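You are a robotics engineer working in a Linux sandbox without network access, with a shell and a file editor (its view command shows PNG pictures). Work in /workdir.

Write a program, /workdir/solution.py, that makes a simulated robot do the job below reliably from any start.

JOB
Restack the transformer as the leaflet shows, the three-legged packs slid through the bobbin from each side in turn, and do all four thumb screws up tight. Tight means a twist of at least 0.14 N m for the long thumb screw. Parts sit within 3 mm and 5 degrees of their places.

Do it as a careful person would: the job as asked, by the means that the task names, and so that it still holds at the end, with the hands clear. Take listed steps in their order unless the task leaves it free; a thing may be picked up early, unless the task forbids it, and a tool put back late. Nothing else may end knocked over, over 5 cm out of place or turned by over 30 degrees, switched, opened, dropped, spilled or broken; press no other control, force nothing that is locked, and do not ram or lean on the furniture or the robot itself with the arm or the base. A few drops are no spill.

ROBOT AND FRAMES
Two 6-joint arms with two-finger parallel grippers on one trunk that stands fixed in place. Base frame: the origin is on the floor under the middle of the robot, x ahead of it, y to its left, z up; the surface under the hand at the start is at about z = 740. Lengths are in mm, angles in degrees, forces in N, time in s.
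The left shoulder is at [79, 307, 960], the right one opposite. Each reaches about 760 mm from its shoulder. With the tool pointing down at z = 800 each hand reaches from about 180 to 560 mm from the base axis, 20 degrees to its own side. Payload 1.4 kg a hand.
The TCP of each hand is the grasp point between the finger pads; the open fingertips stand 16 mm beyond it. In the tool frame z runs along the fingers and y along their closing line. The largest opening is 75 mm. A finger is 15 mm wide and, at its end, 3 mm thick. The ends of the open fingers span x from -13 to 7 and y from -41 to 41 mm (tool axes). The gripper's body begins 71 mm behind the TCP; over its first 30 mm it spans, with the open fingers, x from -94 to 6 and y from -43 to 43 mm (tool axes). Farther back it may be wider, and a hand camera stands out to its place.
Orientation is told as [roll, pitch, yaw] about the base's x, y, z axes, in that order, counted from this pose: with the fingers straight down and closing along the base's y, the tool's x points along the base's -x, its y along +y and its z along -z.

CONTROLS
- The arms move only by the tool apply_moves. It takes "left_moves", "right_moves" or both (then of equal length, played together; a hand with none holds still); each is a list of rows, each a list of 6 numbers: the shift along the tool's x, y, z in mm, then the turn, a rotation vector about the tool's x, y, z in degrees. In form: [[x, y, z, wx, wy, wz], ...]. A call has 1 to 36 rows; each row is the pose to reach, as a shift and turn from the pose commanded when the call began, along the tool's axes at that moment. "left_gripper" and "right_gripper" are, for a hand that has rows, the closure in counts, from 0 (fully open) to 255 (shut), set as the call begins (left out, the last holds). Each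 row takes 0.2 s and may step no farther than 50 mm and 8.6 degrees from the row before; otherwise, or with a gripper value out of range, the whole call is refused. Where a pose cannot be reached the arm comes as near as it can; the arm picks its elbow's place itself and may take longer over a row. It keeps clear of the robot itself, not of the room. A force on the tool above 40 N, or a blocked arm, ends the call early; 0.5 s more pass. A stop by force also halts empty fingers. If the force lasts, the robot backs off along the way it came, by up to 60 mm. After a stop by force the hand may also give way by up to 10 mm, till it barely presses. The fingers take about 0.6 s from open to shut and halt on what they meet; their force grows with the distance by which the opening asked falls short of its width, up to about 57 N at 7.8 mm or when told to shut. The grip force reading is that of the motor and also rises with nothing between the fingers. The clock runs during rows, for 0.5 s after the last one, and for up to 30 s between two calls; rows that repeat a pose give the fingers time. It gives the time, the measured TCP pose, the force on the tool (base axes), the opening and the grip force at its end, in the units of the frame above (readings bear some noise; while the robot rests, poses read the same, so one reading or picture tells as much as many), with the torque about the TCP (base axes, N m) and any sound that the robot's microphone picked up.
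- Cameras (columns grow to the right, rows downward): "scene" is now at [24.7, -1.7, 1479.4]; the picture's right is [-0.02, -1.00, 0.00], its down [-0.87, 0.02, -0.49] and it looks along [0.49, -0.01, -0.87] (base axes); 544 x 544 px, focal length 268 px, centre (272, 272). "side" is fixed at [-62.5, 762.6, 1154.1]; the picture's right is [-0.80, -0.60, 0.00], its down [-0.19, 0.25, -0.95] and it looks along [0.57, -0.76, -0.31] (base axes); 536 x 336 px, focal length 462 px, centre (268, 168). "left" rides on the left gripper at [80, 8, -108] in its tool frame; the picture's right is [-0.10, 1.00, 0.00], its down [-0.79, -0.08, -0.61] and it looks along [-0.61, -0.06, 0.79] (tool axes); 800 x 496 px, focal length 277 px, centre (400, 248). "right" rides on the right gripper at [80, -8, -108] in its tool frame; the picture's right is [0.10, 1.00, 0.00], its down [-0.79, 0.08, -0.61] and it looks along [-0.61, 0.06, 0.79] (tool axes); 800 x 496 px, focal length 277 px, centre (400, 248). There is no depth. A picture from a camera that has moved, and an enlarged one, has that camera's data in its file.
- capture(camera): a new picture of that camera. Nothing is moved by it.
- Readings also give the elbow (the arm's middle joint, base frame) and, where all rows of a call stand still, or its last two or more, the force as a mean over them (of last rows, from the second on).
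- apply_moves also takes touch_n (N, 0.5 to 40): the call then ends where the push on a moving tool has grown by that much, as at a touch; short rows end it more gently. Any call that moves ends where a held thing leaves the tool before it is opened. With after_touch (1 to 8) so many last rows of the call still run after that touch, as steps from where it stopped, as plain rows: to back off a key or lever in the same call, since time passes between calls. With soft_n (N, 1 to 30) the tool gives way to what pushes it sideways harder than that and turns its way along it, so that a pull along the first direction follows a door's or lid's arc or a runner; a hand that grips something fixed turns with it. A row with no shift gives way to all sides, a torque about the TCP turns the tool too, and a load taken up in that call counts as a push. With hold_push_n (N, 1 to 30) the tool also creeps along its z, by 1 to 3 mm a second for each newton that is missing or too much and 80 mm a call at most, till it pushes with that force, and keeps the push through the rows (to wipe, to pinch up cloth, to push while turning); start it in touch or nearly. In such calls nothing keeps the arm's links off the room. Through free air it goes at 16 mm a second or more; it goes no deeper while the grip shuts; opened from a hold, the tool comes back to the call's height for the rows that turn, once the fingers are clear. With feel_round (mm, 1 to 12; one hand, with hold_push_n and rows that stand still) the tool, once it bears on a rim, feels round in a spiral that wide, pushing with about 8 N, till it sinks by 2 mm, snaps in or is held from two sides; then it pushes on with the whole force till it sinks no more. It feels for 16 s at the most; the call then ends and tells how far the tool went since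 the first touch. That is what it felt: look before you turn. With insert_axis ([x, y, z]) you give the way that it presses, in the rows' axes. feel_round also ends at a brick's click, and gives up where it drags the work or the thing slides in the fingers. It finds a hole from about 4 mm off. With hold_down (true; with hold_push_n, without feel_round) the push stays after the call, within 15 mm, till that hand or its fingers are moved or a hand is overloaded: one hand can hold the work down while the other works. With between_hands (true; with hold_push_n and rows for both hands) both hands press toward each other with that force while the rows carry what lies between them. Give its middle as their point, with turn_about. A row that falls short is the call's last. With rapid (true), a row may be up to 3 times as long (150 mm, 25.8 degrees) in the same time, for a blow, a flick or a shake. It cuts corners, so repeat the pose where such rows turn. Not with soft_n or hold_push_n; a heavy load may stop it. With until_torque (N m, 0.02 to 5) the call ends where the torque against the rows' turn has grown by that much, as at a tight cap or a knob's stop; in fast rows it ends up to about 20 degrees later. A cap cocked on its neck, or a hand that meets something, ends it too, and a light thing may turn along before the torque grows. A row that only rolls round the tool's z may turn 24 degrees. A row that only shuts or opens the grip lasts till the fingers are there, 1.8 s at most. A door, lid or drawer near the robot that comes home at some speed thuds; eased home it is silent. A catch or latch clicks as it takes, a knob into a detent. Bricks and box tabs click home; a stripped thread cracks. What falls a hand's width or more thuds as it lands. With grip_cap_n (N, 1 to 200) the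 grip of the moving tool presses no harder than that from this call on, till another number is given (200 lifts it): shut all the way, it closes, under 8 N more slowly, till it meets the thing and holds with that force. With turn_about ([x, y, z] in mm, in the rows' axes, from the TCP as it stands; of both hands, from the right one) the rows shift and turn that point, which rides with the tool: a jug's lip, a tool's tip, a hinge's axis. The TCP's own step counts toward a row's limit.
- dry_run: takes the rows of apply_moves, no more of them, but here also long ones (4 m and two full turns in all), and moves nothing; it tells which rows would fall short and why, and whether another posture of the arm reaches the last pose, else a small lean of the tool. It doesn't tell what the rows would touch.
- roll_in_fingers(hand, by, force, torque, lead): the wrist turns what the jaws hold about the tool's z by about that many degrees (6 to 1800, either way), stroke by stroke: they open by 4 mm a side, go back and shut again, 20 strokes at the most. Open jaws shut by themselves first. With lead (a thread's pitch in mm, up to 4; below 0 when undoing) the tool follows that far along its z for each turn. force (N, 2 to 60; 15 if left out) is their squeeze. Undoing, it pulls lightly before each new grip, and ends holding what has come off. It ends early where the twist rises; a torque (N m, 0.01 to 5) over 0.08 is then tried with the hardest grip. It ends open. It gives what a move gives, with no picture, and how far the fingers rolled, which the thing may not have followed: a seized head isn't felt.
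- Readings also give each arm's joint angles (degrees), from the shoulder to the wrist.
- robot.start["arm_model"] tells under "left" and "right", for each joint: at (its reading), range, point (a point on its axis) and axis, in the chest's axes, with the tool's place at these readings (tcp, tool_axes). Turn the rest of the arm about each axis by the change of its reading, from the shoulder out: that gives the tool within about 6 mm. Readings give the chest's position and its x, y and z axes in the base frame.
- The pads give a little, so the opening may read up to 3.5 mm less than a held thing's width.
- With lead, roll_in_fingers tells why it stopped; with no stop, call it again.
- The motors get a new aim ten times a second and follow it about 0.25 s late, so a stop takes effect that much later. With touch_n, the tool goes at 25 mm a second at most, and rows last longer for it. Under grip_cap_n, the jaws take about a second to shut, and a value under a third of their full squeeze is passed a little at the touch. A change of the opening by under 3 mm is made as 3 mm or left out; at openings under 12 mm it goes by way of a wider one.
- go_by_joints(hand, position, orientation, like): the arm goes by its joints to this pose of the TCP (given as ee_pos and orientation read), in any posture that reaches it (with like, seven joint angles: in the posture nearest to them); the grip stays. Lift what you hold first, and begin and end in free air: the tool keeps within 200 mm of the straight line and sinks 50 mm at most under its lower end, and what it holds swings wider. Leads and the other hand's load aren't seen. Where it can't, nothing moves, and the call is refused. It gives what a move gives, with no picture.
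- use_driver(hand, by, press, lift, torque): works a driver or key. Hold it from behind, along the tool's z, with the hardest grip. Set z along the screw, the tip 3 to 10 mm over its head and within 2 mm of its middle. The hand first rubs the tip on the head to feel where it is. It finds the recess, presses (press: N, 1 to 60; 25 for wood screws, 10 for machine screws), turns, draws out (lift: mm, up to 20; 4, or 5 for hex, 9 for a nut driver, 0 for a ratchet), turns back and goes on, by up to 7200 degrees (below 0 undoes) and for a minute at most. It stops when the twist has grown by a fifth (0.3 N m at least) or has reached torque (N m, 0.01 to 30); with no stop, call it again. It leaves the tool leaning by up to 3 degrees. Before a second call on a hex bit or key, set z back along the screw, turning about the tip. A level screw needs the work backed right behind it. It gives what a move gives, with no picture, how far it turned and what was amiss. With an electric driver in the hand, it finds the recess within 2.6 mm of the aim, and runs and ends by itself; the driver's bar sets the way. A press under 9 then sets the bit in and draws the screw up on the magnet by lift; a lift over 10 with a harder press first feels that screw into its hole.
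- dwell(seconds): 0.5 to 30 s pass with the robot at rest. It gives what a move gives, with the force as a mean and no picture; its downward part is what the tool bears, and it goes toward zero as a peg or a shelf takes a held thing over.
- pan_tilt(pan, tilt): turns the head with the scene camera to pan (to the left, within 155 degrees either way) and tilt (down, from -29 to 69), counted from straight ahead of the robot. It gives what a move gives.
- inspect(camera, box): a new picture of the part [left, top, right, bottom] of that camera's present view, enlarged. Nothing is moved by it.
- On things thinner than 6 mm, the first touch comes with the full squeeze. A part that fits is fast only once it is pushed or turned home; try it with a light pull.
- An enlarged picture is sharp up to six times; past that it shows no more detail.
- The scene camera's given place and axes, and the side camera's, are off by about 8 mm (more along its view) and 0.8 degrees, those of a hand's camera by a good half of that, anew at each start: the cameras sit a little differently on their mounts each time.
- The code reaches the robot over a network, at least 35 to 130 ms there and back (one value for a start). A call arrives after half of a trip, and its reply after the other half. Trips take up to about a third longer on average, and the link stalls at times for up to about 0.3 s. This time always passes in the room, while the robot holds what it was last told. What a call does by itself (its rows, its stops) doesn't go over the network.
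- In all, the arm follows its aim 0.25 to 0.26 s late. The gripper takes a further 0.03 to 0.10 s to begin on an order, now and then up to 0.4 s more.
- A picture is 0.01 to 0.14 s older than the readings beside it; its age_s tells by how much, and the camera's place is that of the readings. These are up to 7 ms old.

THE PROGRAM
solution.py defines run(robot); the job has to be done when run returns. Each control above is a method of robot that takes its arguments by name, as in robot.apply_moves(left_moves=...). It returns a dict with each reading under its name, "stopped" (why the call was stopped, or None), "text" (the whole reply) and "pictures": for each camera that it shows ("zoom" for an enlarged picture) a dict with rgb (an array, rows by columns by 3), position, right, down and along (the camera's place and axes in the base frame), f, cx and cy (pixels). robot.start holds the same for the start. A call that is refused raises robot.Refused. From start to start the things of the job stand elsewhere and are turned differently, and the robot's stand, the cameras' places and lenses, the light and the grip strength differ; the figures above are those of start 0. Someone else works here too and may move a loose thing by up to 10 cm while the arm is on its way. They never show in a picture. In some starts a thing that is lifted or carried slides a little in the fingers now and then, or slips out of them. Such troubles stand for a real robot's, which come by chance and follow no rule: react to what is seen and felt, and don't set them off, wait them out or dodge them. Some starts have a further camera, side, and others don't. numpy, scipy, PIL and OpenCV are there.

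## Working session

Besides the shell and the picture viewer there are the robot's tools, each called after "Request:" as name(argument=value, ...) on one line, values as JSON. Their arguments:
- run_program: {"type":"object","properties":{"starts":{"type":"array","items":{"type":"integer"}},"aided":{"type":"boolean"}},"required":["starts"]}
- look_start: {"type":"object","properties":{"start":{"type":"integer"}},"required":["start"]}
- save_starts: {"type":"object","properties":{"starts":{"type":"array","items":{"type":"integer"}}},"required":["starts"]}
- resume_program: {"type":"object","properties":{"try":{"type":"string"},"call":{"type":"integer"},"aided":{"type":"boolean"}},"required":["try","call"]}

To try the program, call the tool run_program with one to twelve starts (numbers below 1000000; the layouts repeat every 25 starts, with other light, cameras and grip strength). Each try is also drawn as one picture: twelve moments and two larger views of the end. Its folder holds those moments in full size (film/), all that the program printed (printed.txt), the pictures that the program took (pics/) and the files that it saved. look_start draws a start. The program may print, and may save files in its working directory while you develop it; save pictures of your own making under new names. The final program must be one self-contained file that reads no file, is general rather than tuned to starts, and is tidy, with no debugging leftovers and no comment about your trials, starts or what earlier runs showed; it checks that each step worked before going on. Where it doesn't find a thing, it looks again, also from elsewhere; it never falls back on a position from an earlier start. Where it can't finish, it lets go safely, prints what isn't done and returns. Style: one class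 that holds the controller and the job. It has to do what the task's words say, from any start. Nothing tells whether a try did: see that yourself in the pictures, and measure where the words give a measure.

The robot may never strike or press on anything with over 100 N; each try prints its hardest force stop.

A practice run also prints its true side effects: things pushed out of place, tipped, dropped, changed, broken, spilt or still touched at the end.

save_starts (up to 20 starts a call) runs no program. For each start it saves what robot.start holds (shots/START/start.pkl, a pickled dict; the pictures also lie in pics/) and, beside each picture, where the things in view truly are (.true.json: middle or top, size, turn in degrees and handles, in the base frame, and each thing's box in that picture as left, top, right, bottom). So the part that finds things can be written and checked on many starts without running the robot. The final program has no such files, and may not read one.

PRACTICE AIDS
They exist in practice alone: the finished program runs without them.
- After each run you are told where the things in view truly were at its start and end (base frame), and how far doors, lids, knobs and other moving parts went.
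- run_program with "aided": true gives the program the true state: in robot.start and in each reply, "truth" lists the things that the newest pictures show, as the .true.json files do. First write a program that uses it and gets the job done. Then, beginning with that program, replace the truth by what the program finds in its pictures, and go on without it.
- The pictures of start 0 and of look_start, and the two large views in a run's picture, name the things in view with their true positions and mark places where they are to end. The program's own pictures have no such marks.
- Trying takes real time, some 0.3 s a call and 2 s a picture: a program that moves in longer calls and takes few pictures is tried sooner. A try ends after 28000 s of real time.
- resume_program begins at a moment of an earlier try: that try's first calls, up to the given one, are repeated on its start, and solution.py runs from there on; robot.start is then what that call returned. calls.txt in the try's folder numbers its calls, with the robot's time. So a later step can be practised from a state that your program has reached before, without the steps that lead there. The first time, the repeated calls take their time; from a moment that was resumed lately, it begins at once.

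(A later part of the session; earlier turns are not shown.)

```bash
cd /workdir && cat src/job.py
```

```text
class Restacker:
    """The controller of the two arms, and the job of restacking the transformer."""

    def __init__(self, robot):
        self.robot, self.reply = robot, robot.start
        pictures = robot.start["pictures"]
        self.command = {h: read_pose(self.reply, h) for h in SIDE}
        self.in_step = {h: False for h in SIDE}
        self.mounts = {h: inv(self.command[h]) @ camera_pose(pictures[h]) for h in SIDE}
        self.lenses = {c: make_view(pictures[c], ORIGIN) for c in ("left", "right", "scene")}
        self.scene_pose = ORIGIN
        self.foot_guess = pose(None, [460, 30, TABLE_HEIGHT - TABLE_Z])
        self.errors = np.zeros(len(ERROR_SPREAD))
        self.sightings = {h: [] for h in SIDE}
        self.finger_fits = {}
        self.fix = {h: ORIGIN for h in SIDE}
        self.slack = {h: np.zeros(6) for h in SIDE}
        self.play = {h: 0.0 for h in SIDE}
        self.things, self.rails, self.board = [], [], ORIGIN
        self.held, self.retreat = None, None

    # ------------------------------------------------------------ where the hands truly are
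    def own_errors(self, hand, errors=None):
        """Joint offsets (6), the camera mount's error (6) and the sag of the joints that bear weight (4)."""
        errors = self.errors if errors is None else errors
        return errors[6:22] if hand == "left" else errors[22:38]

    def foot_pose(self, errors=None):
        return twisted(self.foot_guess, (self.errors if errors is None else errors)[:6])

    def mount(self, hand, errors=None):
        return twisted(self.mounts[hand], self.own_errors(hand, errors)[6:12])

    def joint_errors(self, hand, q, errors=None):
        own, a = self.own_errors(hand, errors), np.radians(q)
        forearm, wrist = a[..., 1] + a[..., 2] - 0.24, a[..., 1] + a[..., 2] + a[..., 3]
        load = np.stack([np.sin(a[..., 1]) - 0.7, np.sin(forearm) - 0.9, np.sin(wrist), np.cos(a[..., 4])], -1)
        offsets = np.zeros(np.shape(q)) + own[:6]
        offsets[..., 1:5] += own[12:16] * load
        return offsets

    def modelled(self, hand, q, errors=None):
        """The tool's pose in the work's frame at these joint readings."""
        return inv(self.foot_pose(errors)) @ forward(hand, q + self.joint_errors(hand, q, errors))

    def joints(self, hand):
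        """The joint readings, the first with its gear's play taken up."""
        return inverse(hand, read_pose(self.reply, hand)) + [self.play[hand], 0, 0, 0, 0, 0]

    def tool_pose(self, hand):
        return self.fix[hand] @ self.modelled(hand, self.joints(hand))

    def joints_for(self, hand, T):
        q = inverse(hand, self.foot_pose() @ inv(self.fix[hand]) @ T)
        return q - self.joint_errors(hand, q)

    def opening(self, hand):
        return self.reply[hand + "_opening"]

    def calibrate(self):
        """Solves for the arms' and cameras' errors from all sightings of the foot and of the fingers."""
        def misses(errors):
            out = [errors / ERROR_SPREAD]
            for hand, seen in self.sightings.items():
                if seen:
                    T = self.modelled(hand, np.array([s["q"] for s in seen]), errors) @ self.mount(hand, errors)
                    T = T @ np.array([s["foot"] for s in seen])
                    out.append(np.einsum("nij,nj->ni", np.array([s["weight"] for s in seen]), np.c_[T[:, :3, 3], rotvec(T)]).ravel())
                if hand in self.finger_fits:
                    tool_in_camera, weight = self.finger_fits[hand]
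                    out.append(weight @ twist(self.mount(hand, errors) @ tool_in_camera, ORIGIN))
            return np.concatenate(out)

        for step in range(3):
            r = misses(self.errors)
            J = np.array([misses(self.errors + 1e-3 * e) - r for e in np.eye(len(self.errors))]).T / 1e-3
            w = np.ones(len(r)) if step == 0 else 1 / np.sqrt(1 + (r / 2) ** 2)
            w[:len(self.errors)] = 1
            self.errors = self.errors - np.linalg.solve(J.T @ (J * w[:, None]), J.T @ (w * r))
        self.fix = {h: ORIGIN for h in SIDE}

    def add_sighting(self, hand, view, fit):
        q = self.joints(hand)
        T = self.modelled(hand, q + np.vstack([np.zeros(6), np.diag(JOINT_PLAY)]))
        T = T[1:] @ inv(T[0])
        play = np.c_[T[:, :3, 3], rotvec(T)]
        spread = np.linalg.inv(fit["info"]) + play.T @ play + np.diag([0.15, 0.15, 0.15, 0.05, 0.05, 0.05]) ** 2
        self.sightings[hand].append({"q": q, "foot": inv(view["T"]) @ fit["T"], "weight": np.linalg.cholesky(np.linalg.inv(spread)).T})
        self.calibrate()

    # ------------------------------------------------------------ motion
    def send(self, hand, angles, **options):
        """Plays rows of joint commands; tells whether all of them were played."""
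        commands, link, speed = [self.command[hand]], self.joints(hand)[0], 0.0
        for q in np.clip(angles, LIMITS[:, 0] + 2, LIMITS[:, 1]):
            start, end = commands[-1], forward(hand, q)
            d = twist(end, start)
            n = int(max(np.linalg.norm(d[:3]) / 49, np.linalg.norm(d[3:]) / 8.55)) + 1
            commands += [between(start, end, k / n) for k in range(1, n + 1)]
            moved = np.clip(link, q[0] - LAG[0], q[0] + LAG[0]) - link
            link, speed = link + moved, moved if abs(moved) > 0.01 else speed
        link += 2 * BACKLASH * np.sign(speed) * np.clip(2 * abs(speed) - 0.8, 0, 1)
        for i in range(1, len(commands), 36):
            back = inv(self.command[hand])
            rows = [[float(v) for v in twist(back @ T, ORIGIN)] for T in commands[i:i + 36]]
            self.reply = self.robot.apply_moves(**{hand + "_moves": rows}, **options)
            self.command[hand] = commands[i:i + 36][-1]
            if self.reply["stopped"] or "out of reach" in self.reply["text"]:
                log('STOP', self.reply["stopped"], self.reply["text"][-200:])  #D
                self.command[hand], self.in_step[hand], self.play[hand] = read_pose(self.reply, hand), False, 0.0
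                return False
        self.play[hand] = float(np.clip(link - inverse(hand, read_pose(self.reply, hand))[0], -BACKLASH, BACKLASH))
        return True

    def follow(self, hand, path, **options):
        """Leads the joints through the readings, each commanded ahead by as much as friction holds it back."""
        if (path[-1] < LIMITS[:, 0] + 2).any() or (path[-1] > LIMITS[:, 1]).any():
            raise RuntimeError("a pose is out of the %s arm's reach" % hand)
        angles, q = [], self.joints(hand)
        lead = np.clip(inverse(hand, self.command[hand]) - self.slack[hand] - q, -LAG, LAG)
        for goal in path:
            lead, q = np.clip(lead + 10 * (goal - q), -LAG, LAG), goal
            angles.append(q + lead + self.slack[hand])
        return self.send(hand, angles, **options)

    def glide(self, hand, *poses, step=12.0, **options):
        """Moves the tool through the poses on straight lines."""
        path = [self.tool_pose(hand)]
        for end in poses:
            start = path[-1]
            d = twist(end, start)
            n = int(max(np.linalg.norm(d[:3]) / step, np.linalg.norm(d[3:]) / 8)) + 1
            path += [between(start, end, k / n) for k in range(1, n + 1)]
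        if not self.follow(hand, self.joints_for(hand, np.array(path[1:])), **options):
            raise RuntimeError("the %s arm was stopped: %s" % (hand, self.reply["stopped"]))

    def resume_step(self, hand):
        """Gives the arm an absolute command, so that the commanded pose is known again."""
        if not self.in_step[hand]:
            T = read_pose(self.reply, hand)
            try:
                self.reply = self.robot.go_by_joints(hand=hand, position=self.reply[hand + "_ee_pos"],
                                                     orientation=self.reply[hand + "_orientation"])
            except self.robot.Refused:
                log('REFUSED resume')  #D
                return
            self.command[hand], self.in_step[hand] = T, True

    def swing(self, hand, *joint_goals):
        """Moves the joints evenly through the given readings."""
        path = [self.joints(hand)]
        for goal in joint_goals:
            T = forward(hand, np.linspace(path[-1], goal, 21))
            shift = np.linalg.norm(np.diff(T[:, :3, 3], axis=0), axis=1).max()
            angle = np.linalg.norm(rotvec(T[1:] @ np.linalg.inv(T[:-1])), axis=1).max()
            n = int(20 * max(shift / (30 if self.holds(hand) else 45), angle / 8.2)) + 1
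            path += list(np.linspace(path[-1], goal, n + 1)[1:])
        self.slack[hand] = np.zeros(6)
        if not self.follow(hand, path[1:] + path[-1:]):
            raise RuntimeError("the %s arm was stopped: %s" % (hand, self.reply["stopped"]))

    def miss(self, hand, T, marks):
        """How far, along each axis, the tool's marks are at the most from where T puts them."""
        return np.abs(move(T, marks) - move(self.tool_pose(hand), marks)).max(0)

    def learn(self, hand, T):
        """Corrects the later commands by the miss of a move to T; a small miss is mostly chance."""
        size = np.linalg.norm(twist(T, self.tool_pose(hand))) ** 2
        change = 0.8 * size / (size + 0.6) * (self.joints_for(hand, T) - self.joints(hand))
        self.slack[hand] = np.clip(self.slack[hand] + change, -SLACK_LIMIT, SLACK_LIMIT)

    def approach(self, hand, T, run_up, tolerance, marks=FINGER_MARKS, tries=4):
        """Comes to a pose from one side, anew till the tool's marks rest within the tolerance; tells whether they do."""
        start = shifted(T, run_up)
        for attempt in range(tries):
            self.glide(hand, start, start, between(start, T, 0.4), between(start, T, 0.75), T)
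            trace(self, hand, T, attempt)  #D
            self.learn(hand, T)
            if (self.miss(hand, T, marks) < tolerance).all():
                return True
        return False

    def jaws(self, hand, opening, rows=None, **options):
        """Opens or shuts the fingers, the joints commanded to where they rest."""
        counts = int(round(np.clip(255 * (1 - opening / 75), 0, 255)))
        rows = rows or 1 + int(abs(opening - self.opening(hand)) / 25)
        self.send(hand, [self.joints(hand) + self.slack[hand]] * rows, **{hand + "_gripper": counts}, **options)
        return self.opening(hand)

    # ------------------------------------------------------------ room to move
    def holds(self, hand):
        return self.held is not None and self.held["hand"] == hand

    def hand_items(self, hand, T=None):
        """The hand's shape and that of its load, with their poses."""
        T = self.tool_pose(hand) if T is None else T
        load = [(self.held["kind"], T @ self.held["grip"])] if self.holds(hand) else []
        return [(hand_shape(round(self.opening(hand))), T)] + load

    def arm_points(self, hand, q):
        links = move(inv(self.foot_pose()), forward(hand, q, links=True))
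        return np.vstack([np.linspace(a, b, 6) for a, b in zip(links[1:], links[2:])])

    def pose_of(self, thing):
        return self.tool_pose(thing["hand"]) @ thing["grip"] if thing is self.held else thing["T"]

    def items(self, *without):
        return [(t["kind"], self.pose_of(t)) for t in self.things if not any(t is other for other in without)]

    def surroundings(self, hand=None, without=None):
        """All that a hand must keep off, the other arm too if the hand is named; the floors count a little lower than they are."""
        items = [(model, lifted(self.board, -1.0)) for model in (ROOM, FIXTURE)] + [(FOOT, ORIGIN)] + self.rails + self.items(without, self.held)
        if hand:
            other = OTHER[hand]
            items += self.hand_items(other) + [(LINK, pose(None, p)) for p in self.arm_points(other, self.joints(other))]
        return bulk(items)

    def room_at(self, hand, body, T, world, far=15.0):
        """The clearance of the hand and the arm with the tool at T."""
        arm = gap(self.arm_points(hand, self.joints_for(hand, T)), world, 45 + far) - 45
        return min(clearance(body, T, world, far), arm)

    def route(self, hand, goal, margin):
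        """Joint goals that lead to the goal's readings over all obstacles."""
        world, body = self.surroundings(hand), bulk(self.hand_items(hand, ORIGIN))
        ends = [self.joints(hand), goal]
        poses = [self.fix[hand] @ self.modelled(hand, q) for q in ends]
        needs = [min(margin, clearance(body, T, world, margin) - 1.5) for T in poses]
        best = None
        for height, inward in ((-99, 0), (50, 0), (80, 0), (110, 0), (140, 30), (180, 60), (220, 120)):
            path = list(ends)
            for k, T in enumerate(poses):
                if T[2, 3] < height - 10:
                    back = unit(np.r_[move(inv(self.foot_pose()), [60, 300 * SIDE[hand], 0])[:2] - T[:2, 3], 0])
                    via = self.joints_for(hand, shifted(T, inward * back + [0, 0, height - T[2, 3]]))
                    path.insert(len(path) - 1, np.clip(via, LIMITS[:, 0] + [4, 4, 20, 4, 4, 4], LIMITS[:, 1] - 4))
            steps = np.vstack([np.linspace(a, b, int(np.abs(b - a).max() / 4 + np.abs(b - a)[:3].max() / 2) + 2) for a, b in zip(path, path[1:])])
            worst = margin
            for q, T in zip(steps, self.fix[hand] @ self.modelled(hand, steps)):
                need = min([margin] + [n + 0.15 * np.linalg.norm(twist(T, end)) for n, end in zip(needs, poses)])
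                worst = min(worst, clearance(body, T, world, margin) - need, gap(self.arm_points(hand, q), world, 60) - 45)
                if best and worst < best[0]:
                    break
            if best is None or worst > best[0]:
                best = worst, path[1:]
            if worst >= 0:
                break
        if best[0] < -0.7 * margin:
            raise RuntimeError("no free way for the %s hand" % hand)
        return best[1]

    def travel(self, hand, T, margin=15.0):
        self.resume_step(hand)
        if np.linalg.norm(twist(T, self.tool_pose(hand))) > 90:
            self.fix[hand] = ORIGIN
        self.swing(hand, *self.route(hand, self.joints_for(hand, T), margin))
        trace(self, hand, T, -1)  #D

    def park(self, hand):
        rest = inv(self.foot_pose()) @ tool(20 * SIDE[hand], 0, 0, [250, 520 * SIDE[hand], 1000])
        if np.linalg.norm(twist(rest, self.tool_pose(hand))) > 40:
            self.travel(hand, rest, 25)

    # ------------------------------------------------------------ looking
    def cover(self, camera):
        """The solids of the hands that may stand in a camera's way."""
        return [s for hand in SIDE for model, T in self.hand_items(hand)[:1]
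                for s in moved_solids(T, model["solids"][:9] if hand == camera else model["solids"])]

    def eye(self, camera):
        return self.scene_pose if camera == "scene" else self.tool_pose(camera) @ self.mount(camera)

    def picture(self, camera, points, margin=8.0):
        """A view of the camera, enlarged to hold the points and margin mm round them."""
        lens = dict(self.lenses[camera], T=self.eye(camera))
        full = np.array(lens["rgb"].shape[1::-1])
        uv, depth = project(lens, points)
        pad = margin * lens["f"] / max(depth.mean(), 50)
        low, high = np.clip(uv.min(0) - pad, 0, full), np.clip(uv.max(0) + pad, 0, full)
        size = full * np.clip(((high - low) / full).max(), 1 / 6, 1)
        corner = np.clip((low + high - size) / 2, 0, full - size)
        reply = self.robot.inspect(camera=camera, box=[int(v) for v in np.r_[corner, corner + size]])
        return make_view(reply["pictures"]["zoom"], lens["T"], self.cover(camera))

    def overview(self):
        """Enlarged tiles of the scene camera over the whole board, joined into one view."""
        uv = project(dict(self.lenses["scene"], T=self.scene_pose), move(self.board, [(x, y, BOARD_Z) for x in (-205, 215) for y in (-490, 490)]))[0]
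        low, high = np.clip(uv.min(0), 0, 544), np.clip(uv.max(0), 0, 544)
        counts = np.ceil((high - low) / 105).astype(int)
        size = int(((high - low) / counts).max())
        left, top = np.clip((low + high - counts * size) / 2, 0, 544 - counts * size).astype(int).tolist()
        tiles = [[self.robot.inspect(camera="scene", box=[u, v, u + size, v + size])["pictures"]["zoom"]
                  for u in range(left, left + counts[0] * size, size)] for v in range(top, top + counts[1] * size, size)]
        whole = dict(tiles[0][0], rgb=np.vstack([np.hstack([tile["rgb"] for tile in row]) for row in tiles]))
        return make_view(whole, self.scene_pose, self.cover("scene"))

    def viewpoints(self, hand, target, distances, heights=(35, 50, 65, 80)):
        """Reachable tool poses from which the hand's camera looks at the target past its fingers."""
        poses = []
        for height in heights:
            for heading in range(0, 360, 20):
                towards = turn("z", heading) @ turn("y", height)
                for spin in (0, 45, -45, 90, -90):
                    R = towards @ turn("x", spin) @ turn("y", -76) @ DOWN
                    poses += [pose(R, target - d * towards[:, 0] - R @ self.mount(hand)[:3, 3]) for d in distances]
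        poses = np.array(poses)
        q = self.joints_for(hand, poses)
        return poses[reserve(q) > 6], q[reserve(q) > 6]

    def viewpoint(self, hand, points, cost, distances=(190, 240), blockers=(), margin=20.0, heights=(35, 50, 65, 80)):
        """The cheapest free pose for a look at the points; cost takes the sight line's direction and the joint angles."""
        target = points.mean(0)
        world, body = self.surroundings(hand), bulk(self.hand_items(hand, ORIGIN))
        poses, q = self.viewpoints(hand, target, distances, heights)
        eyes = (poses @ self.mount(hand))[:, :3, 3]
        costs = np.array([cost(unit(target - eye), angles) for eye, angles in zip(eyes, q)])
        best, choice = np.inf, None
        for i in np.argsort(costs):
            if costs[i] >= best:
                break
            total = costs[i] + 8 * hidden(points, eyes[i], in_line(blockers, eyes[i], target, 50)).mean()
            if total < best and self.room_at(hand, body, poses[i], world, margin) > margin - 0.01:
                best, choice = total, poses[i]
        return choice

    def part_solids(self, *without):
        return [s for model, T in self.items(*without) for s in moved_solids(T, model["solids"])]

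    def known_solids(self, without=None):
        return FOOT["solids"] + moved_solids(self.board, RACK_SHAPE["solids"]) + self.part_solids(without)

    def fit_foot(self, view, radius):
        """Where the foot shows in the view, at most radius mm from where it should."""
        view = crop(view, ORIGIN[:3, 3], 130, self.part_solids())
        spread = np.array([0.5, 0.5, 0.5, 0.12, 0.12, 0.15]) * radius
        guesses = [ORIGIN]
        if radius > 12:
            guesses = [pose(turn("z", yaw), step * unit(view["T"][:3, 3])) for yaw in (-6, -3, 0, 3, 6) for step in (-12, 0, 12)]
        starts = search(FOOT, guesses, view, radius, grain=1.0 if radius > 12 else 0.6, keep=3 if radius > 12 else 1)
        reaches = (3, 2, 1.5, 1, 0.6, 0.4, 0.3) if radius > 5 else (1.5, 1, 0.6, 0.4, 0.3)
        fits = [refine(FOOT, T, [view], spread, ORIGIN, reaches) for T in starts + ([ORIGIN] if radius < 12 else [])]
        return max(fits, key=lambda fit: fit["match"], default={"match": 0.0, "T": ORIGIN})

    def anchor(self, hand, view, T):
        """Corrects the hand's pose, and the view's, by the pose T at which the work was seen."""
        self.fix[hand] = inv(T) @ self.fix[hand]
        view["T"], view["cover"] = self.eye(hand), self.cover(hand)

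    def find_foot(self):
        """Finds the foot with the scene camera, which sets the work's frame."""
        for pan, tilt in ((0, 58), (12, 52), (-12, 64)):
            self.reply = self.robot.pan_tilt(pan=pan, tilt=tilt)
            picture = self.robot.capture(camera="scene")["pictures"]["scene"]
            camera = camera_pose(picture)
            whole = make_view(picture, camera)
            for uv in blobs(whole, "blue", 110, self.foot_guess[:3, 3])[:4]:
                place = on_level(whole, uv, TABLE_HEIGHT - TABLE_Z + PLATE_Z) - [0, 0, PLATE_Z]
                self.scene_pose = inv(pose(None, place)) @ camera
                view = dict(self.picture("scene", FOOT["points"], 45), cover=[])
                starts = search(FOOT, [pose(turn("z", yaw)) for yaw in range(-12, 13, 4)], view, 35, grain=1.0)
                fit = max((refine(FOOT, T, [view], (20, 20, 20, 0.6, 0.6, 2), None, (3, 2, 1.5, 1, 0.6, 0.4)) for T in starts),
                          key=lambda item: item["match"], default={"match": 0.0})
                log('foot', place, fit["match"])  #D
                if fit["match"] > 0.55:
                    self.scene_pose = inv(fit["T"]) @ self.scene_pose
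                    middle = project(whole, place + fit["T"][:3, 3])[0]
                    self.foot_guess = pose(turn("z", rotvec(fit["T"])[2]), on_level(whole, middle, place[2]))
                    return
        raise RuntimeError("the transformer's foot was not found")

    def survey(self):
        """Looks over the whole board with the scene camera, the arms out of the way."""
        for hand in SIDE:
            self.park(hand)
        view = self.overview()
        fixture = joined([(FOOT, ORIGIN), (FIXTURE, self.board)])
        fit = refine(fixture, ORIGIN, [dict(view, cover=view["cover"] + self.part_solids(), cache={})], (2, 2, 4, 0.6, 0.6, 0.6), None, (5, 3, 2, 1.2, 0.8))
        log('survey', fit["match"], twist(fit["T"], ORIGIN))  #D
        if fit["match"] > 0.4:
            view["T"] = self.scene_pose = inv(fit["T"]) @ self.scene_pose
        self.notice(view, 6, KINDS)

    def refit(self, thing, view, radius, spread=(6, 6, 3, 5, 5, 8), level=True):
        """The part's fit near its known pose."""
        T = thing["T"]
        guesses = [pose(turn("z", yaw) @ T[:3, :3], T[:3, 3]) for yaw in ((-7, 0, 7) if radius > 6 else (0,))]
        return fit_part(thing["kind"], guesses, crop(view, T[:3, 3], 75 + radius, self.known_solids(thing)), radius, spread, level, keep=2)

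    def in_view(self, thing, view):
        """The share of the part that the view should show."""
        points = move(thing["T"], thing["kind"]["points"][::4])
        uv, depth = project(view, points)
        inside = (depth > 20) & (uv > 0).all(1) & (uv < view["rgb"].shape[1::-1]).all(1)
        blockers = in_line(view["cover"] + self.known_solids(thing), view["T"][:3, 3], thing["T"][:3, 3], 65)
        return float((inside & ~hidden(points, view["T"][:3, 3], blockers)).mean())

    def notice(self, view, radius, kinds):
        """Brings the list of loose parts up to date with a view."""
        for thing in [t for t in self.things if not t["placed"] and t is not self.held]:
            share = self.in_view(thing, view)
            if share > 0.45:
                fit = self.refit(thing, view, radius)
                log('  refit', thing["kind"]["name"], round(share, 2), round(fit["score"], 2), twist(fit.get("T", thing["T"]), thing["T"]))  #D
                if fit["score"] > LIKELY:
                    thing["T"] = right_way_up(thing["kind"], fit["T"])
                elif share > 0.75:
                    self.things = [t for t in self.things if t is not thing]
        for kind in kinds:
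            missing = kind["count"] - sum(t["kind"] is kind for t in self.things)
            for fit in find_parts(kind, view, self.known_solids() + moved_solids(self.board, ROOM["solids"][1:]), missing, self.board) if missing > 0 else []:
                log('  found', kind["name"], round(fit["score"], 2), twist(fit["T"], ORIGIN))  #D
                self.things.append({"kind": kind, "T": right_way_up(kind, fit["T"]), "placed": False})
        keep(self, view, 'notice')  #D

    def calibrate_fingers(self, hand):
        """Finds the fingers in their own camera's pictures, at two openings."""
        T, known = ORIGIN, np.diag(1 / np.array([6, 6, 8, 0.7, 0.7, 0.7]) ** 2)
        for opening in (40, 75):
            outline = finger_outline(self.jaws(hand, opening, 4))
            view = self.picture(hand, move(self.tool_pose(hand), outline["points"]), 14)
            view["T"], view["cover"] = self.mount(hand), []
            starts = [T]
            if opening < 75:
                starts = search(outline, [pose(None, step * unit(view["T"][:3, 3])) for step in (-10, -5, 0, 5, 10)], view, 14, keep=4)
            fit = max((refine(outline, start, [view], known, T, (2.5, 1.6, 1, 0.6, 0.4, 0.3)) for start in starts), key=lambda item: item["match"])
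            log(hand, 'fingers', round(fit["match"], 2), twist(fit["T"], ORIGIN))  #D
            if fit["match"] < 0.45:
                return
            T, known = fit["T"], fit["info"]
        spread = np.linalg.inv(known) + np.diag([0.1, 0.1, 0.1, 0.2, 0.1, 0.1]) ** 2
        self.finger_fits[hand] = inv(self.mount(hand)) @ T, np.linalg.cholesky(np.linalg.inv(spread)).T
        self.calibrate()

    def calibrate_arm(self, hand):
        """Looks at the foot from several postures, each as unlike the earlier ones as can be."""
        tried, frame = [], np.array([(x, y, 0.0) for x in (-30, 0, 30) for y in (-25, 0, 25)])

        def cost(direction, q):
            if not tried:
                return np.abs(q[3:] - [45, 90, 0]).sum() / 40 + abs(direction[2] + 0.85)
            strain = np.maximum(np.abs(q[3:] - [50, 90, 0]) - [45, 40, 100], 0).sum()
            return (strain - min(np.linalg.norm((q - other) * [2, 2, 1, 1, 1.3, 0.5]) for other in tried)) / 25

        while len(self.sightings[hand]) < 5 and len(tried) < 9:
            first = len(self.sightings[hand]) < 2
            T = self.viewpoint(hand, frame, cost, (240,) if first else (200,), self.part_solids(), 45 if first else 25, (50, 65, 80))
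            if T is None:
                break
            self.travel(hand, T, 40 if first else 25)
            tried.append(self.joints(hand))
            if hand not in self.finger_fits:
                self.calibrate_fingers(hand)
            view = self.picture(hand, FOOT["points"], 30 if first else 10)
            fit = self.fit_foot(view, 35 if first else 14)
            log(hand, 'sight', round(fit["match"], 2), twist(fit["T"], ORIGIN), tried[-1].round())  #D
            if fit["match"] > 0.55:
                self.add_sighting(hand, view, fit)
        if len(self.sightings[hand]) < 3:
            raise RuntimeError("the %s hand's camera doesn't find the foot" % hand)
        self.park(hand)

    def set_up(self):
        for hand in SIDE:
            self.park(hand)
        self.find_foot()
        self.survey()
        self.rails = [(t["kind"]["rails"], pose(turn("z", bearing(t["T"][:3, 0])), (*t["T"][:2, 3], BOARD_Z + 11)))
                      for t in self.things if t["kind"]["rails"]]
        for hand in SIDE:
            self.calibrate_arm(hand)
```

```bash
cd /workdir && sed -n 1,260p src/job2.py
```

```text
    # ------------------------------------------------------------ planning a grip
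    def place_costs(self, hand, places, step):
        """The cost of each tool pose (step's poses by grips) for letting go; without end where the arm doesn't reach."""
        at_goal, at_entry = self.joints_for(hand, places), self.joints_for(hand, shifted(places, step["entry"] + [0, 0, 10]))
        costs = strain(at_goal) + step["costs"][:, None] - 0.7 * places[..., :3, 0] @ step["outward"]
        costs += 0.6 * (1 + places[..., 2, 2]) + np.abs(at_goal[..., 4] - 90) / 60
        return np.where(np.minimum(reserve(at_goal), reserve(at_entry)) > 4, costs, np.inf)

    def plan(self, thing, T, step, hands=tuple(SIDE), near=None):
        """The cheapest way to take the part from T to one of the step's poses, or None."""
        picks, widths, costs = grip_options(thing["kind"], T)
        goals, world, options = step["poses"], self.surroundings(without=thing), []
        if near is not None:
            costs = costs + [np.linalg.norm(twist(P, near)) / 25 for P in picks]
        for hand in hands if len(picks) and len(goals) else ():
            q = self.joints_for(hand, picks)
            able = np.flatnonzero(np.minimum(reserve(q), reserve(self.joints_for(hand, shifted(picks, 40 * way_out(picks)))) + 3) > 4)
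            total = (costs + strain(q))[able] + self.place_costs(hand, goals[:, None] @ (inv(T) @ picks[able]), step) - SIDE[hand] * T[1, 3] / 800
            options += [(total[g, i], hand, able[i], g) for g, i in np.argwhere(np.isfinite(total))]

        @lru_cache(maxsize=None)
        def at_pick(hand, i):
            rooms = []
            for spare in (12, 6):
                opening = min(int(widths[i]) + spare, 75)
                room = min(self.room_at(hand, hand_bulk(opening), shifted(picks[i], d * way_out(picks[i])), world, 6) for d in (0, 14, 34))
                rooms.append((0.4 * (6 - room) + (12 - spare) / 6 if room > 1.2 else np.inf, opening))
            return min(rooms)

        best = None
        for cost, hand, i, g in sorted(options, key=lambda option: option[0]):
            if best and cost >= best["cost"] - 0.3:
                break
            cost += at_pick(hand, i)[0]
            if cost < (best["cost"] if best else np.inf):
                room = self.room_to_place(hand, goals[g] @ inv(T) @ picks[i], widths[i], step, world)
                if room > 1.0 and (not best or cost + 0.4 * (6 - room) < best["cost"]):
                    best = {"cost": cost + 0.4 * (6 - room), "hand": hand, "pick": picks[i], "opening": at_pick(hand, i)[1],
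                            "width": widths[i], "goal": goals[g]}
        return best

    def room_to_place(self, hand, T, width, step, world):
        room = self.room_at(hand, hand_bulk(min(int(width) + 7, 75)), T, world, 6)
        for opening, pose_ in ((int(width), T), (int(width), shifted(T, step["entry"])), (min(int(width) + 7, 75), shifted(T, 20 * way_out(T)))):
            if room > 0:
                room = min(room, self.room_at(hand, hand_bulk(opening), pose_, world, 6))
        return room

    def goal_for(self, step):
        """The step's cheapest pose for the part as it is held, or None."""
        hand, world = self.held["hand"], self.surroundings()
        places = step["poses"] @ inv(self.held["grip"])
        costs = self.place_costs(hand, places[:, None], step)[:, 0]
        for g in np.argsort(costs)[:np.isfinite(costs).sum()]:
            if self.room_to_place(hand, places[g], self.held["width"], step, world) > 0.5:
                return step["poses"][g]
        return None

    def free_spots(self, thing):
        """Clear places on the board within easy reach, one for each hand."""
        taken = bulk([(FOOT, ORIGIN), (RACK_SHAPE, self.board)] + self.rails + self.items(thing))["points"][:, :2]
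        spots = move(self.board, [(x, y, 0) for x in range(-125, 106, 15) for y in range(-345, 346, 15)])[:, :2]
        room = np.array([np.linalg.norm(taken - spot, axis=1).min() for spot in spots])
        middles = [move(inv(self.foot_pose()), [380, 60 * SIDE[hand], TABLE_HEIGHT])[:2] for hand in SIDE]
        return [spots[np.argmin(np.linalg.norm(spots - middle, axis=1) + 12 * np.maximum(58 - room, 0))] for middle in middles]

    def step_aside(self, thing, rests, then=None):
        """A move that lays the part on the board; each pose is priced by the move that is to follow from there."""
        kind, poses, costs = thing["kind"], [], []
        for spot in self.free_spots(thing):
            for R in [turn("z", yaw) @ rest for rest in rests for yaw in range(0, kind["period"], 30)]:
                T = laid_down(kind, R, spot, self.board)
                plan = self.plan(thing, T, then) if then else {"cost": 0.0}
                if plan:
                    poses += [T @ twin for twin in twins_of(kind)]
                    costs += [plan["cost"]] * len(twins_of(kind))
        return {"kind": kind, "poses": np.array(poses), "costs": np.array(costs), "entry": np.array([0, 0, 14.0]), "outward": np.zeros(3)}

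    def choose(self, step):
        """The part to take next, its move and the plan for that: the step itself, or else a move aside that makes the step easy."""
        kind = step["kind"]
        if not self.loose(kind):
            self.search_for(kind)
        options, aside = [], step
        for rests in (None, kind["rests"][:1], kind["rests"]):
            if rests:
                aside = self.step_aside(self.loose(kind)[0], rests, aside)
            plans = [(t, aside, self.plan(t, t["T"], aside)) for t in self.loose(kind)]
            options += [(plan["cost"] + (move_ is not step) + t.get("failures", 0), t, move_, plan) for t, move_, plan in plans if plan]
            log('  options', [round(o[0], 1) for o in options])  #D
            if options and (rests or min(option[0] for option in options) < 6):
                return min(options, key=lambda option: option[0])[1:]
        raise RuntimeError("no hand can take a %s" % kind["name"])

    def loose(self, kind):
        return [t for t in self.things if t["kind"] is kind and not t["placed"]]

    def search_for(self, kind):
        """Looks for a missing part, with the scene camera and then with the hands' cameras."""
        self.survey()
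        for spot in [(150, -220), (110, 0), (0, 0), (120, 220), (0, -380), (0, 380), (-130, -150), (-130, 150), (0, -200), (0, 200)]:
            if self.loose(kind):
                return
            points = move(self.board, [(spot[0] + x, spot[1] + y, BOARD_Z + 2) for x in (-20, 0, 20) for y in (-60, 0, 60)])
            hand = "left" if move(self.foot_pose(), points[4])[1] > 0 else "right"
            T = self.viewpoint(hand, points, lambda direction, q: strain(q) + 3 * direction[2], (190, 240), self.known_solids(), 30, (50, 65, 80, 90))
            if T is not None:
                self.park(OTHER[hand])
                self.travel(hand, T, 25)
                self.notice(self.picture(hand, points, 70), 10, [kind])
        if not self.loose(kind):
            raise RuntimeError("a %s is nowhere to be seen" % kind["name"])

    # ------------------------------------------------------------ taking a part
    def look_at(self, hand, thing, radius):
        """Measures a lying part, and its neighbours, with the hand's camera; tells whether it is there."""
        kind = thing["kind"]
        view = self.picture(hand, move(thing["T"], kind["points"]), 12 + 2 * radius)
        if radius > 5:
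            fit = refine(joined([(FOOT, ORIGIN), (FIXTURE, self.board)]), ORIGIN, [dict(view, cover=view["cover"] + self.part_solids(), cache={})],
                         (2.5, 2.5, 2.5, 0.15, 0.15, 0.15), None, (4, 3, 2, 1.2, 0.8))
            log('  fixture', round(fit["match"], 2), fit["count"], twist(fit["T"], ORIGIN))  #D
            if fit["match"] > 0.5:
                self.anchor(hand, view, fit["T"])
        fit = self.refit(thing, view, radius, (5, 5, 5, 6, 6, 8))
        log('  look', kind["name"], round(fit["score"], 2), fit["count"], twist(fit.get("T", thing["T"]), thing["T"]))  #D
        if fit["score"] < LIKELY:
            keep(self, view, 'lost')  #D
            return False
        height = height_over_floor(kind, fit["T"], self.board)
        height -= RAIL_HEIGHT if kind["rails"] and height > RAIL_HEIGHT / 2 else 0
        height = height if height < 5 else 0.0
        self.anchor(hand, view, lifted(ORIGIN, height))
        thing["T"] = right_way_up(kind, lifted(fit["T"], -height))
        for other in self.things if radius > 5 else ():
            if other is not thing and not other["placed"] and self.in_view(other, view) > 0.6:
                fit = self.refit(other, view, 6)
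                if fit["score"] > SURE:
                    other["T"] = right_way_up(other["kind"], fit["T"])
        keep(self, view, 'look')  #D
        return True

    def pick(self, thing, step, plan):
        """Takes the part, looking again on the way down; gives the plan as carried out, or None."""
        hand = plan["hand"]
        self.park(OTHER[hand])
        self.travel(hand, shifted(plan["pick"], 42 * way_out(plan["pick"])))
        self.jaws(hand, plan["opening"])
        for height, radius in ((42, 12), (16, 4)):
            if radius < 5:
                self.approach(hand, shifted(plan["pick"], height * way_out(plan["pick"])), 8 * way_out(plan["pick"]), 2.5, tries=2)
            if not self.look_at(hand, thing, radius):
                self.withdraw(hand)
                self.look_for(hand, thing)
                return None
            earlier, plan = plan, self.plan(thing, thing["T"], step, (hand,), plan["pick"])
            if plan is None or np.linalg.norm(twist(plan["pick"], earlier["pick"])) > (25 if radius > 5 else 12):
                self.withdraw(hand)
                return None
            if plan["opening"] != earlier["opening"]:
                self.jaws(hand, plan["opening"])
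        if not self.grasp(hand, thing, plan["pick"], plan["width"], plan["opening"]):
            return None
        self.glide(hand, shifted(plan["pick"], 35 * way_out(plan["pick"])), step=8)
        self.measure_grip([self.picture(hand, move(self.pose_of(thing), thing["kind"]["points"]), 12)])
        return plan

    def grasp(self, hand, thing, T, width, opening):
        """Brings the open fingers to T and shuts them on the part; tells whether they hold it."""
        self.approach(hand, T, 7 * way_out(T), (1.3, 1.3, 0.8), FINGER_MARKS[:2] * [1, 0.4, 1])
        log('  at pick', twist(self.tool_pose(hand), T))  #D
        grip = inv(T) @ thing["T"]
        grip[[0, 2], 3] = (inv(self.tool_pose(hand)) @ thing["T"])[[0, 2], 3]
        self.jaws(hand, 0, 7, grip_cap_n=thing["kind"]["force"])
        log('  gripped', self.opening(hand), self.reply[hand + "_grip_force"])  #D
        if not self.has_width(hand, width):
            self.jaws(hand, opening, 3)
            self.withdraw(hand)
            return False
        thing.update(hand=hand, grip=grip, width=width, match=0.0, placed=False)
        self.held = thing
        return True

    def has_width(self, hand, width):
        return max(width - 4, 0.25) < self.opening(hand) < width + 2.5

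    def withdraw(self, hand, height=35):
        self.resume_step(hand)
        T = self.tool_pose(hand)
        self.glide(hand, shifted(T, height * way_out(T)), step=10)

    def look_for(self, hand, thing):
        """Forgets a part that is not where it was, and looks round for it."""
        self.things = [t for t in self.things if t is not thing]
        self.notice(self.picture(hand, thing["T"][None, :3, 3], 130), 8, [thing["kind"]])

    def measure_grip(self, views):
        """Fits the held part in the views, also if it has slid in the fingers."""
        thing, kind = self.held, self.held["kind"]
        hand, T = thing["hand"], self.pose_of(thing)
        P = self.tool_pose(hand)
        views = [crop(view, T[:3, 3], 90, self.known_solids(thing)) for view in views]
        axes = np.kron(np.eye(2), P[:3, :3].T)
        loose = axes.T @ np.diag(1 / np.array([4, 1, 4, 2, kind["pivot"], 2]) ** 2) @ axes
        fit = refine(kind, T, views, 16 * loose, None, (1.0, 0.6, 0.4, 0.3))
        if fit["match"] < 0.9 * thing["match"] or not thing["match"]:
            angles = range(-18, 19, 6) if kind["pivot"] > 2 else (0,)
            pivots = [P @ pose(None, PAD) @ pose(turn("y", angle)) @ pose(None, -PAD) @ thing["grip"] for angle in angles]
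            need = evidence(fit) + (0.06 if thing["match"] else -0.02) * fit["count"]
            for start in [T] + search(kind, pivots, views[0], 9):
                wide = refine(kind, start, views, loose, None, (2.5, 1.6, 1.0, 0.6, 0.4, 0.3))
                if evidence(wide) > need:
                    fit = polish(kind, wide, views, loose, T)
                    need = evidence(fit)
        log('  grip', round(fit["match"], 2), fit["count"], twist(inv(P) @ fit["T"], thing["grip"]))  #D
        if fit["match"] > 0.4:
            thing["grip"], thing["match"] = inv(P) @ fit["T"], fit["match"]

    # ------------------------------------------------------------ putting a part in its place
    def sight_work(self, hand, radius, grip=True):
        """Pictures of the work, by which the hand's pose and its grip are corrected."""
        points = np.vstack([FOOT["points"]] + [move(self.pose_of(t), t["kind"]["points"]) for t in self.things if t["placed"] or t is self.held])
        view = self.picture(hand, points, 2 + radius)
        fit = self.fit_foot(view, radius)
        if fit["match"] < 0.45:
            fit = self.fit_foot(view, 14)
        log('  work', round(fit["match"], 2), fit.get("count"), twist(fit["T"], ORIGIN))  #D
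        if fit["match"] < 0.45:
            keep(self, view, 'nofoot')  #D
            raise RuntimeError("the foot doesn't show in the %s hand's picture" % hand)
        self.anchor(hand, view, fit["T"])
        views = [view]
        if grip and self.holds(hand):
            if self.held["kind"] is SCREW:
                views.append(self.scene_view())
                keep(self, views[1], 'scene')  #D
            self.measure_grip(views)
        keep(self, view, 'work')  #D
        return view

    def scene_view(self):
        """The scene camera's picture of the work, its pose corrected by the foot."""
        view = self.picture("scene", np.array([(0, 0, 20.0)]))
        fit = refine(FOOT, ORIGIN, [crop(view, ORIGIN[:3, 3], 130, self.part_solids())], (2, 2, 0.1, 0.02, 0.02, 0.7), None, (3, 2, 1.2, 0.8, 0.6))
        log('  scene', round(fit["match"], 2), fit["count"], twist(fit["T"], ORIGIN))  #D
        if fit["match"] > 0.45:
            view["T"] = self.scene_pose = inv(fit["T"]) @ self.scene_pose
        return view

    def measure_placed(self, thing, view, radius=2.0):
        """Measures where a part lies on its level in the stack; tells whether it shows there."""
        kind, T = thing["kind"], thing["T"]
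        view = crop(view, T[:3, 3], 80, self.known_solids(thing))
        starts = [shifted(T, (x, y, 0)) for x, y in ((0, 0), (1.2, 0), (-1.2, 0), (0, 1.5), (0, -1.5))] + search(kind, [T], view, radius, True, 0.3)
        fits = [refine(kind, start, [view], (radius, radius, 0.01, 0.01, 0.01, 1.5 * radius), T, (1, 0.6, 0.4, 0.3)) for start in starts]
        fit = max(fits, key=evidence)
        log('  placed', kind["name"], round(fit["match"], 2), fit["count"], twist(fit["T"], thing["goal"])[[0, 1, 5]])  #D
        if fit["match"] > 0.35:
            thing["T"] = fit["T"]
```

```bash
cd /workdir && sed -n 260,460p src/job2.py; cat src/job3.py
```

```text
            thing["T"] = fit["T"]
        return fit["match"] > 0.35

    def is_at(self, goal, tolerance):
        """Whether the held part rests within the tolerance of a pose."""
        thing = self.held
        miss = self.miss(thing["hand"], goal @ inv(thing["grip"]), move(thing["grip"], thing["kind"]["marks"]))
        log('  at', twist(self.pose_of(thing), goal), miss, truths(self.pose_of(thing)[:3, 3], 4))  #D
        return bool((miss < tolerance).all())

    def bring(self, goal, run_up, tolerance, tries=4):
        """Brings the held part to a pose by the readings."""
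        thing = self.held
        return self.approach(thing["hand"], goal @ inv(thing["grip"]), run_up, tolerance, move(thing["grip"], thing["kind"]["marks"]), tries)

    def steer(self, goal, run_up, tolerance, rounds=4):
        """Brings the held part to a pose, checked by pictures; tells whether it rests there."""
        for _ in range(rounds):
            self.bring(goal, run_up, tolerance)
            self.sight_work(self.held["hand"], 3)
            if self.is_at(goal, tolerance):
                return True
        return False

    def carry(self, *goals, **options):
        self.glide(self.held["hand"], *[goal @ inv(self.held["grip"]) for goal in goals], **options)

    def seat_bobbin(self, goal, entry):
        """Lowers the bobbin into the frame; from the frame's rim it is lifted and aimed anew."""
        for _ in range(6):
            self.steer(shifted(goal, entry), (0, 0, 4), (0.55, 0.55, 1.2), 3)
            self.carry(lifted(goal, 6), step=2.5)
            if self.pose_of(self.held)[2, 3] < goal[2, 3] + 8:
                self.carry(lifted(goal, 0.8), step=2.5)
                self.sight_work(self.held["hand"], 3)
                if self.is_at(goal, 2.5):
                    return
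        raise RuntimeError("the bobbin doesn't go into the frame")

    def enter_bobbin(self, goal, outward):
        """Feeds the first millimetres of a three-legged pack into the bobbin, swaying till its legs pass the flange."""
        self.steer(shifted(goal, 35 * outward), 5 * outward + [0, 0, 0.5], (0.9, 1.6, 0.75), 3)
        sways = ((32.4, 0), (31.7, 1.4), (31, -1.4), (30.3, 1.4), (29.6, -1.4), (29, 0), (28, 0))
        self.carry(*[shifted(goal, depth * outward + [x, 0, 0]) for depth, x in sways], step=1.5)
        self.sight_work(self.held["hand"], 3)
        return self.is_at(shifted(goal, 28 * outward), (1.8, 2.2, 1.6))

    def slide_in(self, goal, outward):
        """Slides a three-legged pack through the bobbin, clear of the layer below, in short moves."""
        hand, level = self.held["hand"], lifted(goal, 1.2)
        if not any(self.enter_bobbin(level, outward) for _ in range(5)):
            raise RuntimeError("a three-legged pack doesn't enter the bobbin")
        for depth in (20, 12, 4):
            station = shifted(level, depth * outward)
            self.carry(station, step=2.5)
            if not self.is_at(station, (2.5, 3.5, 2.5)):
                raise RuntimeError("a three-legged pack sticks in the bobbin")
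            self.learn(hand, station @ inv(self.held["grip"]))
        self.sight_work(hand, 3)
        if not self.steer(lifted(goal, 0.9), 3.5 * outward, (0.7, 0.8, 1.0), 2) and not self.is_at(goal, (1.5, 2.5, 2.5)):
            raise RuntimeError("a three-legged pack doesn't go all the way in")

    def lay_on_stack(self, goal, outward):
        """Brings a straight pack or a bracket over its place and up to the bobbin's flange; sets it right if it is then seen askew."""
        thing, hand, near = self.held, self.held["hand"], shifted(goal, 0.6 * outward + [0, 0, 1.0])
        run_up, tolerance = 3 * outward + [0, 0, 2.5], (0.55, 1.0, 0.9)
        self.steer(near, run_up, tolerance, 3)
        for _ in range(5):
            if not self.is_at(near, (1.2, 2.0, 1.6)):
                raise RuntimeError("a %s doesn't come to its place" % thing["kind"]["name"])
            self.carry(shifted(goal, -1.2 * outward + [0, 0, 0.8]), step=0.7)
            if not self.measure_placed(thing, self.leave(goal), 4):
                break
            if (np.abs(twist(thing["T"], goal)[[0, 1, 5]]) < (1.1, 2.2, 2.5)).all():
                return
            self.grasp(hand, thing, thing["T"] @ inv(thing["grip"]), thing["width"], thing["width"] + 8)
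            if not self.held:
                break
            self.bring(near, run_up, tolerance)
            self.sight_work(hand, 3, grip=False)
            self.bring(near, run_up, tolerance)
        thing["placed"] = False
        raise RuntimeError("a %s doesn't lie in its place" % thing["kind"]["name"])

    def feed_screw(self, goal, entry):
        """Lowers a screw's tip into its hole; from the hole's rim it is lifted and aimed anew."""
        hand = self.held["hand"]
        for _ in range(5):
            self.steer(shifted(goal, entry), (0, 0, 4), (0.7, 0.7, 1.2), 3)
            for height in (13, 6.5, 0):
                station = lifted(goal, height)
                self.carry(station, step=2)
                if height > 10:
                    self.sight_work(hand, 3)
                if not self.is_at(station, (2.5, 2.5, 2.2)):
                    break
                self.learn(hand, station @ inv(self.held["grip"]))
            if self.pose_of(self.held)[2, 3] < goal[2, 3] + 9:
                return
        raise RuntimeError("a screw doesn't go into its hole")

    def let_go(self):
        thing = self.held
        thing["T"] = self.pose_of(thing)
        self.held, self.retreat = None, None
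        self.jaws(thing["hand"], thing["width"] + 8, 3)
        self.withdraw(thing["hand"], 25)

    def leave(self, goal):
        """Lets the part go in its place; gives a view of it from above that."""
        thing = self.held
        self.let_go()
        thing.update(placed=True, goal=goal, T=pose(turn("z", rotvec(thing["T"] @ inv(goal))[2]) @ goal[:3, :3], (*thing["T"][:2, 3], goal[2, 3])))
        view = self.sight_work(thing["hand"], 4)
        log('  TRUTH', truths(goal[:3, 3], 16))  #D
        return view

    def place(self, step, goal):
        """Puts the held part in its place."""
        thing, hand, outward = self.held, self.held["hand"], step["outward"]
        entry = shifted(goal, step["entry"])
        self.travel(hand, shifted(entry, 5 * outward + [0, 0, 18]) @ inv(thing["grip"]), 12)
        self.sight_work(hand, 8)
        self.steer(shifted(entry, 3 * outward + [0, 0, 3]), 4 * outward + [0, 0, 3], 2.0, 1)
        self.retreat = shifted(entry, 4 * outward) @ inv(thing["grip"])
        if thing["kind"] is BOBBIN:
            self.seat_bobbin(goal, step["entry"])
            self.measure_placed(thing, self.leave(goal))
        elif thing["kind"] is E_PACK:
            self.slide_in(goal, outward)
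            self.measure_placed(thing, self.leave(goal))
        elif thing["kind"] is SCREW:
            self.feed_screw(goal, step["entry"])
            self.measure_screw(thing, self.leave(goal), (57, 78))
        else:
            self.lay_on_stack(goal, outward)

    def lay_down(self, goal):
        """Lays the held part on the board."""
        thing, hand = self.held, self.held["hand"]
        self.travel(hand, lifted(goal, 22) @ inv(thing["grip"]), 12)
        view = self.picture(hand, np.vstack([FOOT["points"], move(self.pose_of(thing), thing["kind"]["points"])]), 10)
        fit = self.fit_foot(view, 8)
        if fit["match"] > 0.5:
            self.anchor(hand, view, fit["T"])
        self.measure_grip([view])
        self.bring(lifted(goal, 8), (0, 0, 6), 1.5, 2)
        self.carry(lifted(goal, 0.5), step=2.5)
        self.let_go()

    def recover(self):
        """After a mishap: backs the hands off, lays down what is still held and looks round anew."""
        thing = self.held
        if thing:
            hand = thing["hand"]
            self.resume_step(hand)
            self.jaws(hand, 0, 2)
            if not self.has_width(hand, thing["width"]):
                self.things, self.held = [t for t in self.things if t is not thing], None
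                self.jaws(hand, thing["width"] + 8, 3)
            elif self.retreat is not None:
                self.glide(hand, self.retreat, step=3)
        self.retreat = None
        for hand in SIDE:
            if self.tool_pose(hand)[2, 3] < 110:
                self.withdraw(hand)
        if self.held:
            hand = thing["hand"]
            thing["match"] = 0.0
            self.measure_grip([self.picture(hand, move(self.pose_of(thing), thing["kind"]["points"]), 15)])
            goal = self.goal_for(self.step_aside(thing, thing["kind"]["rests"]))
            if goal is None:
                raise RuntimeError("there is no place to lay a %s down" % thing["kind"]["name"])
            self.lay_down(goal)
        self.survey()

    def do_step(self, step):
        """Puts a part of the step's kind in its place, anew after a mishap."""
        mishap = False
        for _ in range(14):
            try:
                if mishap:
                    self.recover()
                mishap = False
                thing, move_, plan = self.choose(step)
                log('STEP' if move_ is step else 'ASIDE', step["kind"]["name"], plan["hand"], round(plan["cost"], 1), twist(thing["T"], ORIGIN), self.joints_for(plan["hand"], plan["pick"]).round(), self.joints_for(plan["hand"], plan["goal"] @ inv(thing["T"]) @ plan["pick"]).round())  #D
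                plan = self.pick(thing, move_, plan)
                if plan and move_ is not step:
                    self.lay_down(plan["goal"])
                elif plan:
                    return self.place(step, plan["goal"])
            except RuntimeError as trouble:
                log('TROUBLE', trouble, truths())  #D
                mishap = True
        raise RuntimeError("a %s could not be put in its place" % step["kind"]["name"])

    # ------------------------------------------------------------ squaring the stack
    def square_stack(self):
        """Presses the packs from both sides till their faces are flush with the frame's."""
        options = []
        for hand in SIDE:
            world = self.surroundings()
            for pitch in range(-48, 1, 8):
                R = tool(0, pitch)[:3, :3]
                T = pose(R, [0, 0, -4 - ((FINGERTIP - PAD) @ R.T)[:, 2].min()] - R @ PAD)
                q = self.joints_for(hand, np.array([T, lifted(T, 55)]))
                if reserve(q).min() > 4 and self.room_at(hand, hand_bulk(70), T, world, 6) > 2:
                    options.append((strain(q).sum() + abs(pitch) / 40, hand, T))
        _, hand, T = min(options, key=lambda option: option[0])
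        log('SQUARE', hand, self.joints_for(hand, T).round(), twist(T, ORIGIN))  #D
        self.park(OTHER[hand])
        self.travel(hand, lifted(T, 55))
        self.jaws(hand, 70)
        self.sight_work(hand, 8)
        self.approach(hand, lifted(T, 40), (0, 0, 6), 1.5, tries=2)
        self.sight_work(hand, 3)
        self.approach(hand, T, (0, 0, 6), 0.7, tries=3)
        width = self.jaws(hand, 0, 8, grip_cap_n=25)
        log('  squeezed', width, self.reply[hand + "_grip_force"], truths([0, 0, 16], 36))  #D
        self.jaws(hand, 70, 3)
        self.glide(hand, lifted(T, 55), step=10)
        view = self.sight_work(hand, 5)
        for thing in self.things:
            if thing["placed"]:
                self.measure_placed(thing, view)

    # ------------------------------------------------------------ doing up the screws
    def measure_screw(self, thing, view, heights):
        """Measures how high, and how upright, a screw stands in its hole."""
        view = crop(view, thing["T"][:3, 3], 70, self.known_solids(thing))
        starts = [pose(None, (*thing["goal"][:2, 3], z)) for z in np.arange(heights[0], heights[1] + 0.1, 1.5)]
        fit = max((refine(SCREW, T, [view], (0.5, 0.5, 3, 1, 1, 0.1), None, (1.5, 1, 0.6, 0.4, 0.3)) for T in starts), key=lambda item: item["match"])
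        log('  screw', round(fit["match"], 2), fit["count"], twist(fit["T"], pose(None, (*thing["goal"][:2, 3], 0)))[:5], truths(fit["T"][:3, 3] - [0, 0, 27], 14))  #D
        if fit["match"] > 0.4:
            thing["T"] = fit["T"]
        return fit["match"] > 0.4

    def head_grip(self, head, yaw, pitch):
        """The tool's pose with the pads on a standing screw's head."""
        R = tool(yaw, pitch)[:3, :3]
        return pose(R, head + [0, 0, -4 - ((FINGERTIP - PAD) @ R.T)[:, 2].min()] - R @ PAD)

    def plan_strokes(self, thing):
        """The hand, its lean and the headings between which it can turn the screw."""
        world, best = self.surroundings(without=thing), None
        head, yaws = np.r_[thing["goal"][:2, 3], SEATED_Z], np.arange(170, -171, -5.0)
        for hand in SIDE:
            for pitch in (-15, -24, -33, -42):
                poses = np.array([self.head_grip(head, yaw, pitch) for yaw in yaws])
                able = np.minimum(reserve(self.joints_for(hand, poses)), reserve(self.joints_for(hand, lifted(poses, 14)))) > 7
                run = []
                for yaw, T, ok in zip(yaws, poses, able):
                    run = run + [yaw] if ok and self.room_at(hand, hand_bulk(28), T, world, 4) > 1.5 else []
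                    merit = len(run) * 5 + pitch
                    if len(run) > 6 and (best is None or merit > best[0]):
                        best = merit, hand, pitch, run
        if best is None:
            raise RuntimeError("no hand can turn a screw")
        middle, half = np.mean(best[3]), min(best[3][0] - best[3][-1], 200) / 2
        return best[1], best[2], middle + half, middle - half

    def circle(self, hand, head, pitch, start, end, sink=0.0, step=7.5, still=0, **options):
        """Turns the hand about the screw's axis; tells whether it went all the way."""
        shares = np.linspace(0, 1, int(abs(end - start) / step) + 2)
        poses = [self.head_grip(head - [0, 0, sink * share], start + share * (end - start), pitch) for share in shares[1:]]
        return self.follow(hand, np.array([self.joints(hand)] * still + list(self.joints_for(hand, np.array(poses)))), **options)
```

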